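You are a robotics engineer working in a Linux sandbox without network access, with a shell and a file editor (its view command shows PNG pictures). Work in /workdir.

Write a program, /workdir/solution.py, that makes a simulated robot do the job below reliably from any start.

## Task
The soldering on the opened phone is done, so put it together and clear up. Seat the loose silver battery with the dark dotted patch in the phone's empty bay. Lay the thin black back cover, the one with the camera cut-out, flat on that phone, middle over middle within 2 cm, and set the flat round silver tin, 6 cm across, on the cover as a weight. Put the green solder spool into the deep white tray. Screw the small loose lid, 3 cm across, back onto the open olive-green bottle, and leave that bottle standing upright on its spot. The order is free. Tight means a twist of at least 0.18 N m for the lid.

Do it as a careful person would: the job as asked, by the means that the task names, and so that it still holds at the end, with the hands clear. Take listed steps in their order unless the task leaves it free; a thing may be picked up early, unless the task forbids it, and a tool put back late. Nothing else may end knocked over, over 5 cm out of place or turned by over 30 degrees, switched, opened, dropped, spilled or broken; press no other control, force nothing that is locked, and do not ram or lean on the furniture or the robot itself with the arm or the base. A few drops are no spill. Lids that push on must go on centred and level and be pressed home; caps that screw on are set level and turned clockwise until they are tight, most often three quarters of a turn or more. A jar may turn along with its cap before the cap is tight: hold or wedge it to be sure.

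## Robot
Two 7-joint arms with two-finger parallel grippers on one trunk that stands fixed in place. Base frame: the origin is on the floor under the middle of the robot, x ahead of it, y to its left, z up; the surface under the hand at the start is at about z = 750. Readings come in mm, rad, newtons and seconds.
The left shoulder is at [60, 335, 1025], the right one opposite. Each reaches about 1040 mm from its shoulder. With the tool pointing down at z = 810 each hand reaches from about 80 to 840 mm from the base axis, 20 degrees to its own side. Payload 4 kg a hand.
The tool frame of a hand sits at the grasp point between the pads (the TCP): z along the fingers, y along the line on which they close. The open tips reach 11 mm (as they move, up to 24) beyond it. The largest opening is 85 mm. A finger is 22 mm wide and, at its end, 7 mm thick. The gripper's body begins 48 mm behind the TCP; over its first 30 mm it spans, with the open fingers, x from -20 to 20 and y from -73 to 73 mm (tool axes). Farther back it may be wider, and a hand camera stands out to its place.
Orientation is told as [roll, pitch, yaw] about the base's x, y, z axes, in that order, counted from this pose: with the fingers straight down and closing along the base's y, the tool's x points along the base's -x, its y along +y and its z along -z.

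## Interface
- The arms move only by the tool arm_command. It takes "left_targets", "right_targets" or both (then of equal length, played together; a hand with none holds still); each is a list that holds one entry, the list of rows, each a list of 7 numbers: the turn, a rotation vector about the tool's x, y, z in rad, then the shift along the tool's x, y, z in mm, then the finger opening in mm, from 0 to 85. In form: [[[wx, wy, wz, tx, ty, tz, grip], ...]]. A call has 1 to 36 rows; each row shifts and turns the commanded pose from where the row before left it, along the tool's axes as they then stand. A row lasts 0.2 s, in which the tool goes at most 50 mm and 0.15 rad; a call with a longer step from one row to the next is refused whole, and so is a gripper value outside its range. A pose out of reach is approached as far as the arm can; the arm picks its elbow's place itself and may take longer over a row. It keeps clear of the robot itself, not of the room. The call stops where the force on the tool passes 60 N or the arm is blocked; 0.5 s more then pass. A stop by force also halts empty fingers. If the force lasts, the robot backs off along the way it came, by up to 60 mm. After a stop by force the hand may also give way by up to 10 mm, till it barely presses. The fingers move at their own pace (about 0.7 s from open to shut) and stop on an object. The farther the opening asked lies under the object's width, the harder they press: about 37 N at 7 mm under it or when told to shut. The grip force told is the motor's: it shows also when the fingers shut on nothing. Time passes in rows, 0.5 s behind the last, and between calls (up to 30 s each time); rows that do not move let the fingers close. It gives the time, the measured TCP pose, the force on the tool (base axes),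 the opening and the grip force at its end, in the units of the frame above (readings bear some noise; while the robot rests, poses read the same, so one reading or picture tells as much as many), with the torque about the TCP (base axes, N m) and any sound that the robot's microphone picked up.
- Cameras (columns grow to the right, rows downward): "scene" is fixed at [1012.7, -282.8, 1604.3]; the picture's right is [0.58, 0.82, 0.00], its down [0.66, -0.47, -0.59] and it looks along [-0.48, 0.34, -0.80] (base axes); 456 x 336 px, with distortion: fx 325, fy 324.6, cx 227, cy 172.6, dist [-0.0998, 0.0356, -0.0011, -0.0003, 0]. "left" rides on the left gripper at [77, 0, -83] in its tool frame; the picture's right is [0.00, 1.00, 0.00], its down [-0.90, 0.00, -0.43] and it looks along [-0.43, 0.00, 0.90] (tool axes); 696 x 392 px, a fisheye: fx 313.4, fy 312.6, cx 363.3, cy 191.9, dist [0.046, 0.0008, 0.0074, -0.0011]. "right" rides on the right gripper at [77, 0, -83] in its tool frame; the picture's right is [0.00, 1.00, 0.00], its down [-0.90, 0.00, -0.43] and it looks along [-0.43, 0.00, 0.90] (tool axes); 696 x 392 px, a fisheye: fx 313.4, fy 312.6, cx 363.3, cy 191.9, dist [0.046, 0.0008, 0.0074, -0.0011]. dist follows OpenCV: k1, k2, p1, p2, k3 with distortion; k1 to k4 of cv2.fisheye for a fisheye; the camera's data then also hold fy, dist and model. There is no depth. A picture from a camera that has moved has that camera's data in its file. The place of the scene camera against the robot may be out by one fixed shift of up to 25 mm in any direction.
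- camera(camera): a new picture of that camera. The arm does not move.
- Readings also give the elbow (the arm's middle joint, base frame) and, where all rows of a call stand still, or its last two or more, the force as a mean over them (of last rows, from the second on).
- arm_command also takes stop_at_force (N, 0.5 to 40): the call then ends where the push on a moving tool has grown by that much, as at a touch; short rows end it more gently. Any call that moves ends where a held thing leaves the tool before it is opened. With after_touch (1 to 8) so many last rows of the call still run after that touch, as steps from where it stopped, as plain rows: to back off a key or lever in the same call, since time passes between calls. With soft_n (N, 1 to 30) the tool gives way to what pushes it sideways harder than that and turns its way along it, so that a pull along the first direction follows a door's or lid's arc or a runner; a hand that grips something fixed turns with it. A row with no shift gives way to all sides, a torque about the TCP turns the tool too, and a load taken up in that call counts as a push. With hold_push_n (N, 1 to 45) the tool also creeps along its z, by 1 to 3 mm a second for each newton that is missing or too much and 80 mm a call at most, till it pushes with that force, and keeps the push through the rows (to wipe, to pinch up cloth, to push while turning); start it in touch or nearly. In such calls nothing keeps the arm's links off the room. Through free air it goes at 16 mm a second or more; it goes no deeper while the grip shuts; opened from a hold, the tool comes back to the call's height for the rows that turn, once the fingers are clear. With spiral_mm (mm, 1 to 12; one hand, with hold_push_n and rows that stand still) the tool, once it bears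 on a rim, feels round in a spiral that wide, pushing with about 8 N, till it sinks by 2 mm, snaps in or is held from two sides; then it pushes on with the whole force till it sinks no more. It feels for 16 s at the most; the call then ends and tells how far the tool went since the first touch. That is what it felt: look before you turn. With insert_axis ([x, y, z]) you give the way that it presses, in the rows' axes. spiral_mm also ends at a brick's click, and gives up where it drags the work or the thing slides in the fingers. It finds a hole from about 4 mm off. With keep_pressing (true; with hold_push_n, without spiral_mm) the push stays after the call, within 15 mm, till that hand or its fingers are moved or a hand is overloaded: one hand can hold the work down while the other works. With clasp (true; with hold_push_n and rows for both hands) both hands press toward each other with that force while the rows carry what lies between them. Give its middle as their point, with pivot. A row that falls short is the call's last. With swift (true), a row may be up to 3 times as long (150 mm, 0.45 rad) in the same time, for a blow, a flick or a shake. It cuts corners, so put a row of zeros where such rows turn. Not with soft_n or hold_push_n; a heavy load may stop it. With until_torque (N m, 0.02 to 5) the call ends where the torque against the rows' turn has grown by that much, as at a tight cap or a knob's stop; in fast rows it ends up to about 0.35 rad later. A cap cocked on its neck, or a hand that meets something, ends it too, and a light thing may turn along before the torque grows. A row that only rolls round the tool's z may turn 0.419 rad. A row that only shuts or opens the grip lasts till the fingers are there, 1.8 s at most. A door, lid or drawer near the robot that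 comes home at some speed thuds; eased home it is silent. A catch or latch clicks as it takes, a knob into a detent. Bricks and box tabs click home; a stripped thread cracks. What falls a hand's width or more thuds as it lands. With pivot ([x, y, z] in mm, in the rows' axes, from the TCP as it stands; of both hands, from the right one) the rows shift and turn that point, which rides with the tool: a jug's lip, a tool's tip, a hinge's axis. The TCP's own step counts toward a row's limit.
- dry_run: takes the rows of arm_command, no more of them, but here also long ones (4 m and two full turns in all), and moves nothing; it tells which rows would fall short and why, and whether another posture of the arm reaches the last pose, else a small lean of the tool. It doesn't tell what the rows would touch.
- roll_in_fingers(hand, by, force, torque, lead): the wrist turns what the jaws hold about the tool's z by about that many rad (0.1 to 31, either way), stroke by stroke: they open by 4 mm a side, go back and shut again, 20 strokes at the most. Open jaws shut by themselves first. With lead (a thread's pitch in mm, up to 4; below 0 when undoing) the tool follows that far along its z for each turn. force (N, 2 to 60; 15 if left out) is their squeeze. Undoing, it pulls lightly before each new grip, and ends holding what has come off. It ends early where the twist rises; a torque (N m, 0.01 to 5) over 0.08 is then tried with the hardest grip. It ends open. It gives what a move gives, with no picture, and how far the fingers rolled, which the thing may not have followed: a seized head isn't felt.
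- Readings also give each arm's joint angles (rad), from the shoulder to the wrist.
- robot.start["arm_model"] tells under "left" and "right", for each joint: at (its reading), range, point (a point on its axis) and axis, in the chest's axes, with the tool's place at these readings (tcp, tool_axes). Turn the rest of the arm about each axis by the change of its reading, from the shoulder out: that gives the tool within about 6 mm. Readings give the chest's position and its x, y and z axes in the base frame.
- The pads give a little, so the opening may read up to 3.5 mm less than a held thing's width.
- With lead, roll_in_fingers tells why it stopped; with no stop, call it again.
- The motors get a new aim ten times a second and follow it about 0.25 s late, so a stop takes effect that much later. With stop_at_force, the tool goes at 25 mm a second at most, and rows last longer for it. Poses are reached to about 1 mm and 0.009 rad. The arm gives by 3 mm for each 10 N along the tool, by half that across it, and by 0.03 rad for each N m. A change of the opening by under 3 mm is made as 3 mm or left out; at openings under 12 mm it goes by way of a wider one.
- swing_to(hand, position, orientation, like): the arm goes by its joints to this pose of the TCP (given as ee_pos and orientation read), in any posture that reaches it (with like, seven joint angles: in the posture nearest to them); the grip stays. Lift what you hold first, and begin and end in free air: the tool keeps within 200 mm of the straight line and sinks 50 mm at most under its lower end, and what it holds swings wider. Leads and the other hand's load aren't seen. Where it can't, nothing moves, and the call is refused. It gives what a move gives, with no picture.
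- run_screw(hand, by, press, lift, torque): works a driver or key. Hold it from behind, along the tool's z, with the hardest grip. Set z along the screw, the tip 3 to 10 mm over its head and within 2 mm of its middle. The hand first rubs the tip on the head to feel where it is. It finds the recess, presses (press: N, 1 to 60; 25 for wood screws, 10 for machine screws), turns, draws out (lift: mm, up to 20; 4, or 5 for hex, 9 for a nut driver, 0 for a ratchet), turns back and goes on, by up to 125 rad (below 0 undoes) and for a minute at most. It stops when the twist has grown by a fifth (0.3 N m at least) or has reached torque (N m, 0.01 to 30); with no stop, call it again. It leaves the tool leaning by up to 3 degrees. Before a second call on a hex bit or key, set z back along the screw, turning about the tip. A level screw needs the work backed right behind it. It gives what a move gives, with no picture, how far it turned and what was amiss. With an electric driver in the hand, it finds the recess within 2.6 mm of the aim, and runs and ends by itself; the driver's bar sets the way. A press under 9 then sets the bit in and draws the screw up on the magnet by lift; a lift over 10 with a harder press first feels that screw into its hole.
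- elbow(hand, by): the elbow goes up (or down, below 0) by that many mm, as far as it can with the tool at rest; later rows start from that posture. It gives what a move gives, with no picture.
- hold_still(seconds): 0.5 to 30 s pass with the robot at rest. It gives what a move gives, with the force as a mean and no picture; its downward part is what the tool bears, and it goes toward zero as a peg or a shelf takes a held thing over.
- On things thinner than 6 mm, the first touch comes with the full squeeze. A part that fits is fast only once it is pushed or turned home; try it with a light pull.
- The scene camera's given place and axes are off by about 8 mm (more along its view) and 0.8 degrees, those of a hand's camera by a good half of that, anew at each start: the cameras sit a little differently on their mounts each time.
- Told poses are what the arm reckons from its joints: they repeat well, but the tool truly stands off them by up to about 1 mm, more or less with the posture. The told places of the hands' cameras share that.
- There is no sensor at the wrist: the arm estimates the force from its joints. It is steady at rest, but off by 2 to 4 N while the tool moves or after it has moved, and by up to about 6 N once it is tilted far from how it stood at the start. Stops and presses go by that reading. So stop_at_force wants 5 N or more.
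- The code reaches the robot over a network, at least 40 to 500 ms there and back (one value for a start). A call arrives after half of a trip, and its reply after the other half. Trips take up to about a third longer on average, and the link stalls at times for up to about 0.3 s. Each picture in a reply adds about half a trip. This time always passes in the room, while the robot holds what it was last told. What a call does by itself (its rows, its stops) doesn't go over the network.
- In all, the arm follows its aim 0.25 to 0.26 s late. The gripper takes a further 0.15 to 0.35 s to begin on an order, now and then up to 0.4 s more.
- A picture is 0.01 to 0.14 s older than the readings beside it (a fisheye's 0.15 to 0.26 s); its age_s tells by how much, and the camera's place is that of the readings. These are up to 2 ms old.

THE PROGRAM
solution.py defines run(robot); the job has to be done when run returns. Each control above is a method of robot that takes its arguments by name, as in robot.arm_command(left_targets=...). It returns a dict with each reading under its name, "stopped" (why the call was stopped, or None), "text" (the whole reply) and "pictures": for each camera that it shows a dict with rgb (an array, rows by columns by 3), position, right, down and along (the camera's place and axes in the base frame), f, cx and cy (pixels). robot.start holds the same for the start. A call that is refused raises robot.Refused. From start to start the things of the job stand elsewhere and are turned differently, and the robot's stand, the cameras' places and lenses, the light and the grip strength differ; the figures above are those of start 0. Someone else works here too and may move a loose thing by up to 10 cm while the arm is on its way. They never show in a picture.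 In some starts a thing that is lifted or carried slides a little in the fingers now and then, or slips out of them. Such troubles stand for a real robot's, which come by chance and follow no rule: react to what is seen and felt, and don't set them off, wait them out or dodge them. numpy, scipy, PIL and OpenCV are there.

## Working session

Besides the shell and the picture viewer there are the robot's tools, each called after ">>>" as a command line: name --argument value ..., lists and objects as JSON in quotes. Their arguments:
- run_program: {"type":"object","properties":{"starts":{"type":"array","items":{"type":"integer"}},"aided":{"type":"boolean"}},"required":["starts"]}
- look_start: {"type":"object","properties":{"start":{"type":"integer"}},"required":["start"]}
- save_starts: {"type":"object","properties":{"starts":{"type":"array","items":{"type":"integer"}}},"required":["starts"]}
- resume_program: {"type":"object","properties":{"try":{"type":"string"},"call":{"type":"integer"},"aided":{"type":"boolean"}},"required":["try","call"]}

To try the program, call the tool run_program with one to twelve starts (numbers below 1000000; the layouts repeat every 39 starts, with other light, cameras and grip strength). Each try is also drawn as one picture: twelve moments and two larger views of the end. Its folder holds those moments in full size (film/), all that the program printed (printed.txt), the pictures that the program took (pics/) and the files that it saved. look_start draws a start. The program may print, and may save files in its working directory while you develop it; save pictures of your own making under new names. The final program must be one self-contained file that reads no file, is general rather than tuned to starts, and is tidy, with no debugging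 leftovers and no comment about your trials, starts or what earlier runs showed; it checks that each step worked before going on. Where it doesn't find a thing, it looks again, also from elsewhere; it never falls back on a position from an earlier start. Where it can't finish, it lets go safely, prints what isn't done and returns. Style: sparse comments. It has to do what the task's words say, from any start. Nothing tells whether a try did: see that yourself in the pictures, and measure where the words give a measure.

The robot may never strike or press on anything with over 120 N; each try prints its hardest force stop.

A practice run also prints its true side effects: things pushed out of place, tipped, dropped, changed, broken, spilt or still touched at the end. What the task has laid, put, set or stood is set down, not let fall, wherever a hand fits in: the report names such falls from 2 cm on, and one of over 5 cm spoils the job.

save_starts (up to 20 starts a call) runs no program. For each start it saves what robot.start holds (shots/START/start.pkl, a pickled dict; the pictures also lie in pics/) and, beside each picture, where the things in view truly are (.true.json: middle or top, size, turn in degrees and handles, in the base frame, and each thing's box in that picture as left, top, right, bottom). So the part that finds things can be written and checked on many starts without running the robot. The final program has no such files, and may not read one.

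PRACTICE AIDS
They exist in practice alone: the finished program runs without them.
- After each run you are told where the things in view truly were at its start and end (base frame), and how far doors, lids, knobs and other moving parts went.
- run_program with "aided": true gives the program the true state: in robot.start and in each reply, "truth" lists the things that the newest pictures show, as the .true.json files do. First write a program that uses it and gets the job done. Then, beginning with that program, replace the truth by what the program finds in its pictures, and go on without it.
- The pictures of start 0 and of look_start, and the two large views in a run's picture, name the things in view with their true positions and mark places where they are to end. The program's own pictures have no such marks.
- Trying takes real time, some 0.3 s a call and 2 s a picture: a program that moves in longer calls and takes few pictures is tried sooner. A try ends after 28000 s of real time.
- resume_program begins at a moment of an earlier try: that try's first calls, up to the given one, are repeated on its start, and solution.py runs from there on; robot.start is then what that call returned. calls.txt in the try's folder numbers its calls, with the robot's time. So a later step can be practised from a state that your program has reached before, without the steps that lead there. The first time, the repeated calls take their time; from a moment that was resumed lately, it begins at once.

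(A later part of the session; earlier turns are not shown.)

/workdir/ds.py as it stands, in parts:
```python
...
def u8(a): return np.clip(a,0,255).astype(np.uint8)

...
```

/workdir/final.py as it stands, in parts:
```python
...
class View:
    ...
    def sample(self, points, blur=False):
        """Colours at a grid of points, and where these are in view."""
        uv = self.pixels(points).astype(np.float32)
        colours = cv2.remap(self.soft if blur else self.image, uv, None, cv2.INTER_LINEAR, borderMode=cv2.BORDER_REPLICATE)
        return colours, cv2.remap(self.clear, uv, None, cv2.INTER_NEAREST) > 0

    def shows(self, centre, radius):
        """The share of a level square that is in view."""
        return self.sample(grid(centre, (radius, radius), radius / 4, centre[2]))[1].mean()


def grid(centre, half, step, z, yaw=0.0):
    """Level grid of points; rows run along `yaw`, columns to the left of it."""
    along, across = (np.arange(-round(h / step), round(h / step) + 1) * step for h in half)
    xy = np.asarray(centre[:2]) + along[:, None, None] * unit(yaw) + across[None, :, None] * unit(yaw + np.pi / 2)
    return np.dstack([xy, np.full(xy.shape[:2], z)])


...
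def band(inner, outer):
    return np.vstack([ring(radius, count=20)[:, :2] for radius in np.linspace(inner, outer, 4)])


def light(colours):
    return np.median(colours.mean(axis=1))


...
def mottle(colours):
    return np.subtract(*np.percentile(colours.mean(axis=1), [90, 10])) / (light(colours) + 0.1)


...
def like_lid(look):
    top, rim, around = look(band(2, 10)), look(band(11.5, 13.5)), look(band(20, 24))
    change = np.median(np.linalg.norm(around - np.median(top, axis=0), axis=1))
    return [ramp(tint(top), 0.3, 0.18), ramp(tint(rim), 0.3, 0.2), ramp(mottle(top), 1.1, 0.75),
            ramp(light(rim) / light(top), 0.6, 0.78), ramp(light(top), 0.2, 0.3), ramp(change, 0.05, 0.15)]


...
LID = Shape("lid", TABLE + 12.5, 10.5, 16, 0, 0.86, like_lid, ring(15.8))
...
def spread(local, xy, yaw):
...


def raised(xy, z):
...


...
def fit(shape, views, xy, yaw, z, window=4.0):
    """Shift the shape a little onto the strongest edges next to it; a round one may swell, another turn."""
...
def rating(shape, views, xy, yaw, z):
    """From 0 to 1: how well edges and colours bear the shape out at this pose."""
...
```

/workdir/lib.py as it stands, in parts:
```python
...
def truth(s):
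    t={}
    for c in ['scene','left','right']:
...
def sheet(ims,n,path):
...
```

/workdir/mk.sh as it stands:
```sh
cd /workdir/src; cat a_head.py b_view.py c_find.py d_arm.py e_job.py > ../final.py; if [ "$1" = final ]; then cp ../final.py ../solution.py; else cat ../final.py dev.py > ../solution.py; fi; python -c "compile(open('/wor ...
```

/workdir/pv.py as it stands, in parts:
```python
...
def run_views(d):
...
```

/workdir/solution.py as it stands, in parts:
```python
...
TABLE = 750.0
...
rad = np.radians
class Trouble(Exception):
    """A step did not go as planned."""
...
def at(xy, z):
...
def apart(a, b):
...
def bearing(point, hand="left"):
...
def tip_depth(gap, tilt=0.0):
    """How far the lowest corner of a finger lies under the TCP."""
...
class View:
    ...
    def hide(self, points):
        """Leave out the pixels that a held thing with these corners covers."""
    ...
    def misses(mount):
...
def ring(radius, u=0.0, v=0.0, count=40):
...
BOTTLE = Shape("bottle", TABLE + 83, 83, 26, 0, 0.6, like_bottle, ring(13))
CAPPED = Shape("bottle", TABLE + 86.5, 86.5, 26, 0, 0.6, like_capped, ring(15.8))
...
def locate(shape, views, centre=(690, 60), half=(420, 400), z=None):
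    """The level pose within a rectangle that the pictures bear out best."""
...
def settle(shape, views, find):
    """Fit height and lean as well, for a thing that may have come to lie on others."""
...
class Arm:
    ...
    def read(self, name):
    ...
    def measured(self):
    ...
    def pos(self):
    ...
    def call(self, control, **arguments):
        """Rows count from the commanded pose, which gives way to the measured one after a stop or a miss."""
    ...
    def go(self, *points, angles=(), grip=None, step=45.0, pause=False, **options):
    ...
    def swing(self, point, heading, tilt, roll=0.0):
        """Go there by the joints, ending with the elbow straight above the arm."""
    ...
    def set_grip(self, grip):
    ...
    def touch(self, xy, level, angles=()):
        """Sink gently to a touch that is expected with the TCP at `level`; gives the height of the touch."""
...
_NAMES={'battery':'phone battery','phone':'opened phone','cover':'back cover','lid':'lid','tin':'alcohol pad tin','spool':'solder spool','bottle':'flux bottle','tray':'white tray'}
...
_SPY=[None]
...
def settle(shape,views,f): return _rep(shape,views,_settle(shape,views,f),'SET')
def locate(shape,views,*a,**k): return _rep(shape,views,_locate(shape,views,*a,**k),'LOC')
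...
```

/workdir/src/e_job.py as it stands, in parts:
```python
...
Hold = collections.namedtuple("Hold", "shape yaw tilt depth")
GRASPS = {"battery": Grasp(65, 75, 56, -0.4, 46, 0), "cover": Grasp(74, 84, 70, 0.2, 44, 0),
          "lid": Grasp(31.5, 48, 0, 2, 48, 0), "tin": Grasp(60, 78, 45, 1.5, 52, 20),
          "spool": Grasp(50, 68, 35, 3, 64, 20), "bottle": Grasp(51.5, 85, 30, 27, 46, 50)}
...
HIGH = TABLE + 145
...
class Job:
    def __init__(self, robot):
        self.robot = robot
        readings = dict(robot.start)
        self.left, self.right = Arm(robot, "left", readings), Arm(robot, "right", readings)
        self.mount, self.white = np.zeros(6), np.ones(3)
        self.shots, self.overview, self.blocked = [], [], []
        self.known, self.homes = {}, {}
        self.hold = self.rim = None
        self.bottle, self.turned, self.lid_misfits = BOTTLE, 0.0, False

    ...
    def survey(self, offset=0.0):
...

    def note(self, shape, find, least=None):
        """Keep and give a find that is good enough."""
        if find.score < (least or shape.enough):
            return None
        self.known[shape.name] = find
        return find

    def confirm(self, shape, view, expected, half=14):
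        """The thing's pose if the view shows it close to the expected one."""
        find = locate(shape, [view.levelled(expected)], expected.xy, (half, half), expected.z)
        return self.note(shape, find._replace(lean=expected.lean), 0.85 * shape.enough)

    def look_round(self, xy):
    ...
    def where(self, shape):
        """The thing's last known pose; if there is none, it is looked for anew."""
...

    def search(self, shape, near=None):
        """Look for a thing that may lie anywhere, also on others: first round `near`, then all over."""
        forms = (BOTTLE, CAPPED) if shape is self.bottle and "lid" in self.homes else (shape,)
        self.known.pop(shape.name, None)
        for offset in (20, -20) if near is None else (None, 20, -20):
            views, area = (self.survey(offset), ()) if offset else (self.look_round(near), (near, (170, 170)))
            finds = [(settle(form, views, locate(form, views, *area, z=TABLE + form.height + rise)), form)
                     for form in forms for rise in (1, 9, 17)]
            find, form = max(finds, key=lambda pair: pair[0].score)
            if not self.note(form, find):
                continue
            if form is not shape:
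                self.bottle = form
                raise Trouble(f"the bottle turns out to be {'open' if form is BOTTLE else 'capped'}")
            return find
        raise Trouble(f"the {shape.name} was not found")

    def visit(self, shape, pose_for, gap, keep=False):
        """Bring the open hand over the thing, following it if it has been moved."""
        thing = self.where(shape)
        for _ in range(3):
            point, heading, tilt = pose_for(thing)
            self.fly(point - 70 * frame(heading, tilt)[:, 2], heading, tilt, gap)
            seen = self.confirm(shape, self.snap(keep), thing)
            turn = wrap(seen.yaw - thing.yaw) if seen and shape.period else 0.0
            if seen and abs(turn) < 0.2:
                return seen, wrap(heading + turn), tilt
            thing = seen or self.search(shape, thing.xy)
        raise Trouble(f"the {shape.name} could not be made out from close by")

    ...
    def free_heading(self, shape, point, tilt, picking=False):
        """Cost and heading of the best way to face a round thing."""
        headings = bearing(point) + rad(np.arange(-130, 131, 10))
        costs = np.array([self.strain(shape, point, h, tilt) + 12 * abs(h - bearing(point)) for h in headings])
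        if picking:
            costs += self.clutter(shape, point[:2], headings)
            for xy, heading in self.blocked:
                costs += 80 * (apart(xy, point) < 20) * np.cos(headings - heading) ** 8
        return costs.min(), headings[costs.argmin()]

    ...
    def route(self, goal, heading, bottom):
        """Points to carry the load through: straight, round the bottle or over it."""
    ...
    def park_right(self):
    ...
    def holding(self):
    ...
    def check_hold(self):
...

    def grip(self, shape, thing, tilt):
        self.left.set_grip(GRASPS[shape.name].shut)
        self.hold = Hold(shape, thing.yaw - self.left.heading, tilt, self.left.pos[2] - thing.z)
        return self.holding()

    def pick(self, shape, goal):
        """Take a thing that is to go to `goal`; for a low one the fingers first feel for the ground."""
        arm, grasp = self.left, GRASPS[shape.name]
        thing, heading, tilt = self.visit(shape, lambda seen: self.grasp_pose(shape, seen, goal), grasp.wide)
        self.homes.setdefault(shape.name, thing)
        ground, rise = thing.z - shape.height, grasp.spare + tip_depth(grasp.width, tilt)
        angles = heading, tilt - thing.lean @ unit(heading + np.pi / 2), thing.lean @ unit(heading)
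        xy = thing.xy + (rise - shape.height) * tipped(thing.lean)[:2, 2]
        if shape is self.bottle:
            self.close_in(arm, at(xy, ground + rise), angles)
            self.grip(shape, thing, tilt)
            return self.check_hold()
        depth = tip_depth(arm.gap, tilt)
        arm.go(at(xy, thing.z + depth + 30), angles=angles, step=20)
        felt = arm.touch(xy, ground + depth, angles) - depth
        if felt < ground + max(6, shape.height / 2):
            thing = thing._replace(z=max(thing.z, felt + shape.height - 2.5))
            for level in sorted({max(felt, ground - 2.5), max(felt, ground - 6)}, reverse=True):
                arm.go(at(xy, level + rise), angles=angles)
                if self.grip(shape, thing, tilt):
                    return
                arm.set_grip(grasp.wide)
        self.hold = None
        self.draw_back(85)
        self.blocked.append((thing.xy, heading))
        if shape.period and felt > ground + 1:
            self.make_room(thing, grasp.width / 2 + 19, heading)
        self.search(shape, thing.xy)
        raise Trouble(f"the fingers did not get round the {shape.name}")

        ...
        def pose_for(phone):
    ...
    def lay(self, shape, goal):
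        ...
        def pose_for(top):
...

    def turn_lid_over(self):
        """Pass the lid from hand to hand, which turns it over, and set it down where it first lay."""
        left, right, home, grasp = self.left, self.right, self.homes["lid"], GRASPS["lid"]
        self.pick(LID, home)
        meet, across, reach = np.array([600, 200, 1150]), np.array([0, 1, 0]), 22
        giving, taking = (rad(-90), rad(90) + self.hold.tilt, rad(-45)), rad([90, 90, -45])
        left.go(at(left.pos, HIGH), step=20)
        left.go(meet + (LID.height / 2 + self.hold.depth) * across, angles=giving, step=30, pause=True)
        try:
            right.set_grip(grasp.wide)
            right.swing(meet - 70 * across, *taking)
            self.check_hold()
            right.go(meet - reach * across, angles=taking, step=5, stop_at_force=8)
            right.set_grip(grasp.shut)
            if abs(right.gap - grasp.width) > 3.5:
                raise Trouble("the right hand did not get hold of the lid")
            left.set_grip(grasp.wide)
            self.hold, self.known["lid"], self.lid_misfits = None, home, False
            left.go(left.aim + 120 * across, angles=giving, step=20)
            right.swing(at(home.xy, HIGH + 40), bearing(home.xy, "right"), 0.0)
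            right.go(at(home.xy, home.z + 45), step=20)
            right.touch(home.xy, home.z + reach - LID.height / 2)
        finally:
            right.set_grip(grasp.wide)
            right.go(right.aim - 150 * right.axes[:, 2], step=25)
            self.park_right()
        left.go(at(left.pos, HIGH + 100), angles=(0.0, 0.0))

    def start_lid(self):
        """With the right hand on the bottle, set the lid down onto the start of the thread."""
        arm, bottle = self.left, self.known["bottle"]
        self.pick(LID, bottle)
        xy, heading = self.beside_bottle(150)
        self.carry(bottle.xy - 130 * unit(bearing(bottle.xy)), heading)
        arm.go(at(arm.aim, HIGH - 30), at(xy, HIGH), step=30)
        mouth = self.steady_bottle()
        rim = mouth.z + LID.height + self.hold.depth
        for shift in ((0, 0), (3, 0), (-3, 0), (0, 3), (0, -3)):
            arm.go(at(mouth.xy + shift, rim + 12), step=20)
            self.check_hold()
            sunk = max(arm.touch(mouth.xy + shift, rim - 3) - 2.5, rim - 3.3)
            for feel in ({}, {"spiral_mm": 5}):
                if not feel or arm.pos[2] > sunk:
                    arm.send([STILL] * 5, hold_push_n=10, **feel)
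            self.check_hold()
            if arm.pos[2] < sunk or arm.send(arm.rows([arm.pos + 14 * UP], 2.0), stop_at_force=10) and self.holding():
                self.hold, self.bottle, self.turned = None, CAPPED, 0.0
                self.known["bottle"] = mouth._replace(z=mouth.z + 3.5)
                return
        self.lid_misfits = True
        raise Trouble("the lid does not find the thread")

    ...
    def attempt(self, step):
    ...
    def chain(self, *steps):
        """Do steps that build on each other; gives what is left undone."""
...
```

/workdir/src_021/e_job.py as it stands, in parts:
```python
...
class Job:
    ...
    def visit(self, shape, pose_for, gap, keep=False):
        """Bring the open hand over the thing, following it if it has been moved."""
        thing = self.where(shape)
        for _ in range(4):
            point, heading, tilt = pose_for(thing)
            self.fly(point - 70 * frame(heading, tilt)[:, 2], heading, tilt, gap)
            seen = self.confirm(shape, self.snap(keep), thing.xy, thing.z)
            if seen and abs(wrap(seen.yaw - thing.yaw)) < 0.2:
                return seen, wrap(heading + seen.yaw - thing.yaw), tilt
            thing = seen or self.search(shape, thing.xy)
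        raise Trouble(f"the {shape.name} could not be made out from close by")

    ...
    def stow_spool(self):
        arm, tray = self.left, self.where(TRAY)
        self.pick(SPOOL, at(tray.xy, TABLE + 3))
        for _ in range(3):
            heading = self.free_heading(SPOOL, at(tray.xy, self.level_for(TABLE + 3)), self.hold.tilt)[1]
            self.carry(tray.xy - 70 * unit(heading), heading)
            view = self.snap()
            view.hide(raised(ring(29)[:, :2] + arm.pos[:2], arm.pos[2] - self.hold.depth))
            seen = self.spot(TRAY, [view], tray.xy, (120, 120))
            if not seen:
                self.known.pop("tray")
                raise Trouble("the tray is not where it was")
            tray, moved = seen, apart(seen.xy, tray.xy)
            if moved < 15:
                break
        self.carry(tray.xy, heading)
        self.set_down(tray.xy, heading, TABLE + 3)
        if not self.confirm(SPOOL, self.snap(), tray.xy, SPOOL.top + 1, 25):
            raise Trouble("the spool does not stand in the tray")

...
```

```bash
cd /workdir; cat > t13.py <<'E'
from pv import *
import sys
rows=[];ims=[]
for d in ['028_start16','029_start24','029_start25','030_start26','030_start28','030_start30','030_start31','030_start23','030_start25']:
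    V=run_views(d); n=0
    for i,v in V.items():
        for t in v.truth:
            if t['name']=='lid' and t['centre'][0]<900 and t['centre'][2]<765 and t['tilt']>170 and v.shows(np.array(t['centre']),20)>0.9:
                z=t['foot_top_z'][1]-.5; xy,_=fit(LID,[v],np.array(t['centre'][:2]),0,z)
                def look(local,drop=0.0):
                    c,s=v.sample(raised(spread(local,xy,0),z-drop)[None]); return c[s]
                dist=np.linalg.norm(v.position-t['centre'])
                if dist>330 or n>=8: continue
                n+=1
                e=rating(LID._replace(looks=lambda l:[1]),[v],xy,0,z)
                top,rim=look(band(2,10)),look(band(11.5,13.5))
                print(d,i,int(dist),'edge %.2f'%e,np.round(like_lid(look),2),'mottle %.2f rim/top %.2f top %.2f'%(mottle(top),light(rim)/light(top),light(top)))
                ims.append(u8(v.sample(grid(xy,(40,40),0.5,z))[0]*200))
sheet(ims,8,'v/a.png')
E
python t13.py
```

```text
028_start16 215 277 edge 0.93 [1. 1. 1. 1. 1. 1.] mottle 0.19 rim/top 0.88 top 0.46
028_start16 218 273 edge 0.90 [1. 1. 1. 1. 1. 1.] mottle 0.16 rim/top 0.87 top 0.56
028_start16 225 176 edge 0.92 [1.   1.   1.   0.41 1.   1.  ] mottle 0.40 rim/top 0.67 top 0.97
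028_start16 235 272 edge 0.97 [1. 1. 1. 1. 1. 1.] mottle 0.14 rim/top 0.90 top 0.43
028_start16 238 272 edge 0.97 [1. 1. 1. 1. 1. 1.] mottle 0.18 rim/top 0.89 top 0.53
028_start16 246 175 edge 0.88 [1. 1. 1. 1. 1. 1.] mottle 0.24 rim/top 0.92 top 0.46
028_start16 256 270 edge 0.95 [1. 1. 1. 1. 1. 1.] mottle 0.18 rim/top 0.87 top 0.41
028_start16 259 273 edge 0.95 [1. 1. 1. 1. 1. 1.] mottle 0.15 rim/top 0.87 top 0.54
029_start24 45 284 edge 0.97 [1. 1. 1. 1. 1. 1.] mottle 0.19 rim/top 0.90 top 0.44
029_start24 48 284 edge 0.98 [1. 1. 1. 1. 1. 1.] mottle 0.16 rim/top 0.91 top 0.60
029_start24 51 320 edge 0.99 [1. 1. 1. 1. 1. 1.] mottle 0.39 rim/top 0.93 top 0.88
029_start24 76 196 edge 0.98 [1. 1. 1. 1. 1. 1.] mottle 0.31 rim/top 0.87 top 0.52
029_start24 146 195 edge 0.98 [1. 1. 1. 1. 1. 1.] mottle 0.35 rim/top 0.83 top 0.63
030_start26 201 327 edge 0.94 [1. 1. 1. 1. 1. 1.] mottle 0.16 rim/top 0.91 top 0.38
030_start26 219 322 edge 0.82 [1. 1. 1. 1. 1. 1.] mottle 0.12 rim/top 0.95 top 0.44
030_start26 238 328 edge 0.86 [1. 1. 1. 1. 1. 1.] mottle 0.12 rim/top 0.92 top 0.42
030_start26 256 323 edge 0.85 [1. 1. 1. 1. 1. 1.] mottle 0.11 rim/top 0.93 top 0.46
030_start26 275 328 edge 0.88 [1. 1. 1. 1. 1. 1.] mottle 0.13 rim/top 0.92 top 0.41
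030_start26 295 327 edge 0.86 [1. 1. 1. 1. 1. 1.] mottle 0.15 rim/top 0.98 top 0.36
030_start26 306 324 edge 0.82 [1. 1. 1. 1. 1. 1.] mottle 0.13 rim/top 1.02 top 0.40
030_start26 316 323 edge 0.81 [1. 1. 1. 1. 1. 1.] mottle 0.17 rim/top 1.01 top 0.34
```

View /workdir/v/a.png

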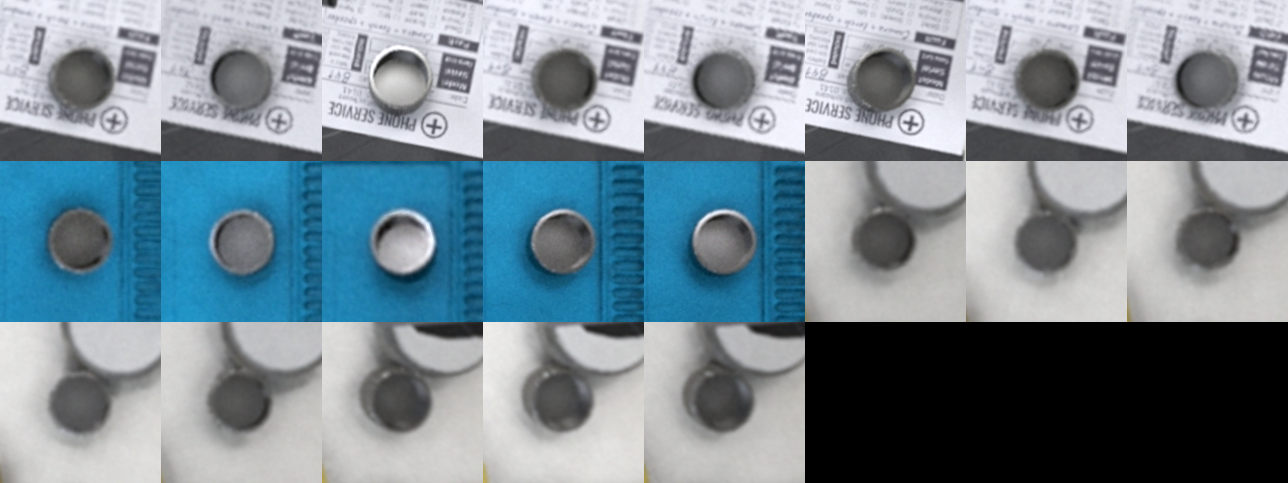

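```bash
cd /workdir; python - <<'E'
p='/workdir/src/e_job.py'; s=open(p).read()
old=s[s.index("    def turn_lid_over(self):"):s.index("    def start_lid(self):")]
new='''    def turn_lid_over(self):
        """Pass the lid from hand to hand, which turns it over, and set it down where it first lay."""
        left, right, home, grasp = self.left, self.right, self.homes["lid"], GRASPS["lid"]
        self.pick(LID, home)
        across, reach = np.array([0, 1, 0]), tip_depth(grasp.width) - LID.height / 2
        giving, taking = (rad(-90), rad(90) + self.hold.tilt, rad(-45)), rad([90, 90, -45])
        left.go(at(left.pos, HIGH), step=20)
        for _ in range(2):
            left.go([600, 200, 1150], angles=giving, step=20, pause=True)
        middle = left.pos - (LID.height / 2 + self.hold.depth) * across
        right.set_grip(grasp.wide)
        right.swing([620, -30, 1050], rad(45), 0.0)
        try:
            right.go(middle - 80 * across, angles=taking, step=15, pause=True)
            self.check_hold()
            right.go(middle - reach * across, angles=taking, step=5, pause=True, stop_at_force=8)
            right.set_grip(grasp.shut)
            if abs(right.gap - grasp.width) > 3.5:
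                right.set_grip(grasp.wide)
                raise Trouble("the right hand did not get hold of the lid")
            left.set_grip(grasp.wide)
            self.hold, self.known["lid"], self.lid_misfits = None, home, False
        finally:
            left.go(left.aim + 150 * across, angles=giving, step=20)
            right.go(at(home.xy, HIGH), angles=(bearing(home.xy, "right"), 0.0), step=20)
            if abs(right.gap - grasp.width) < 3.5:
                right.go(at(home.xy, home.z + 45), step=20)
                right.touch(home.xy, home.z + reach - LID.height / 2)
                right.set_grip(grasp.wide)
            right.go(at(home.xy, HIGH + 40), step=25)
            self.park_right()
            left.go(at(left.pos, HIGH + 60), angles=(0.0, 0.0), step=20)

'''
s=s.replace(old,new)
s=s.replace('''        self.shots, self.overview, self.blocked = [], [], []
        self.known, self.homes = {}, {}
''','''        self.shots, self.overview = [], []
        self.known, self.homes, self.misses = {}, {}, collections.defaultdict(list)
''')
old=s[s.index("    def search(self, shape, near=None):"):s.index("            if form is not shape:")]
new='''    def search(self, shape, near=None):
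        """Look for a thing that may lie anywhere, also on others: first round `near`, then all over.

        Places where it was missed twice count only in the last look."""
        forms = (BOTTLE, CAPPED) if shape is self.bottle and "lid" in self.homes else (shape,)
        decoys = [a for (a, _), (b, _) in itertools.combinations(self.misses[shape.name], 2) if apart(a.xy, b.xy) < 20]
        self.known.pop(shape.name, None)
        for offset in (20, -20) if near is None else (0, 20, -20):
            views, area = (self.survey(offset), ()) if offset else (self.look_round(near), (near, (170, 170)))
            for view, decoy in itertools.product(views, decoys if offset >= 0 else []):
                view.hide(raised(decoy.xy + ring(shape.radius + 4)[:, :2], decoy.z))
            finds = [(settle(form, views, locate(form, views, *area, z=TABLE + form.height + rise)), form)
                     for form in forms for rise in (1, 9, 17)]
            find, form = max(finds, key=lambda pair: pair[0].score)
            if not self.note(form, find, 0.92 if offset else 1.0):
                continue
'''
s=s.replace(old,new)
s=s.replace('''    def note(self, shape, find, least=None):
        """Keep and give a find that is good enough."""
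        if find.score < (least or shape.enough):''','''    def note(self, shape, find, strictness=1.0):
        """Keep and give a find that is good enough."""
        if find.score < strictness * shape.enough:''')
s=s.replace("find._replace(lean=expected.lean), 0.85 * shape.enough)","find._replace(lean=expected.lean), 0.85)")
s=s.replace('''        for _ in range(3):
            point, heading, tilt = pose_for(thing)''','''        for _ in range(4):
            point, heading, tilt = pose_for(thing)''')
s=s.replace('''            thing = seen or self.search(shape, thing.xy)
''','''            if not seen:
                self.misses[shape.name].append((thing, heading))
            thing = seen or self.search(shape, thing.xy)
''')
s=s.replace('''            for xy, heading in self.blocked:
                costs += 80 * (apart(xy, point) < 20) * np.cos(headings - heading) ** 8''','''            for missed, heading in self.misses[shape.name]:
                costs += 80 * (apart(missed.xy, point) < 20) * np.cos(headings - heading) ** 8''')
s=s.replace("        self.blocked.append((thing.xy, heading))\n","        self.misses[shape.name].append((thing, heading))\n")
s=s.replace('''    def grip(self, shape, thing, tilt):
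        self.left.set_grip(GRASPS[shape.name].shut)
        self.hold = Hold(shape, thing.yaw - self.left.heading, tilt, self.left.pos[2] - thing.z)
        return self.holding()
''','''    def grip(self, shape, thing, tilt):
        self.left.set_grip(GRASPS[shape.name].shut)
        self.hold = Hold(shape, thing.yaw - self.left.heading, tilt, self.left.pos[2] - thing.z)
        if self.holding():
            self.homes.setdefault(shape.name, thing)
            self.misses[shape.name].clear()
        return self.holding()
''')
s=s.replace("        self.homes.setdefault(shape.name, thing)\n        ground,","        ground,")
open(p,'w').write(s)
E
grep -n "blocked" src/*.py
cat > src/exp.py <<'E'

import random
class Stage(Job):
    todo={}
    def carry(s,xy,heading):
        name=s.hold.shape.name; arm=s.left
        if s.todo.get(name) and apart(arm.pos,xy)>60:
            share=s.todo[name].pop(0)
            bottom=TABLE+GRASPS[name].lift; level=bottom+s.hold.shape.height+s.hold.depth
            arm.go(at(arm.pos,level),step=15); s.check_hold()
            rows=arm.rows(s.route(at(xy,level),heading,bottom),30,heading,s.hold.tilt)
            k=max(0,int(share*len(rows))-2); g=min(85,GRASPS[name].width+8)
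            part=[[float(v) for v in r]+[float(arm.grip if i<k else g)] for i,r in enumerate(rows[:min(k+5,36)])]
            arm.call('arm_command',left_targets=[part]); arm.aim,arm.axes=arm.measured(); arm.grip=0 ; arm.set_grip(max(0,GRASPS[name].width-12) if name!='bottle' else 85)
            t=_SPY[0].truth.get(_NAMES[name]); print('staged drop',name,round(share,2),t['centre'],t.get('yaw'),'tilt',t.get('tilt'))
            raise Trouble('staged')
        return super().carry(xy,heading)
def _real_run(robot):
    rnd=random.Random(int(robot.start['left_ee_pos'][0]*10))
    job=Stage(robot); job.attempt(job.prepare)
    job.todo={'spool':[rnd.uniform(.2,.6),rnd.uniform(.3,.9)],'tin':[rnd.uniform(.4,.7),rnd.uniform(.4,.9)]}
    job.homes['lid']=job.where(LID)
    job.attempt(job.turn_lid_over); job.attempt(job.turn_lid_over)
    print(job.chain((job.stow_spool,'spool')))
    print(job.chain((job.seat_battery,'battery'),(job.lay_cover,'cover'),(job.weigh_cover,'tin')))
E
sh mk.sh; cat src/exp.py >> solution.py
```

```text
1221 ../final.py
```

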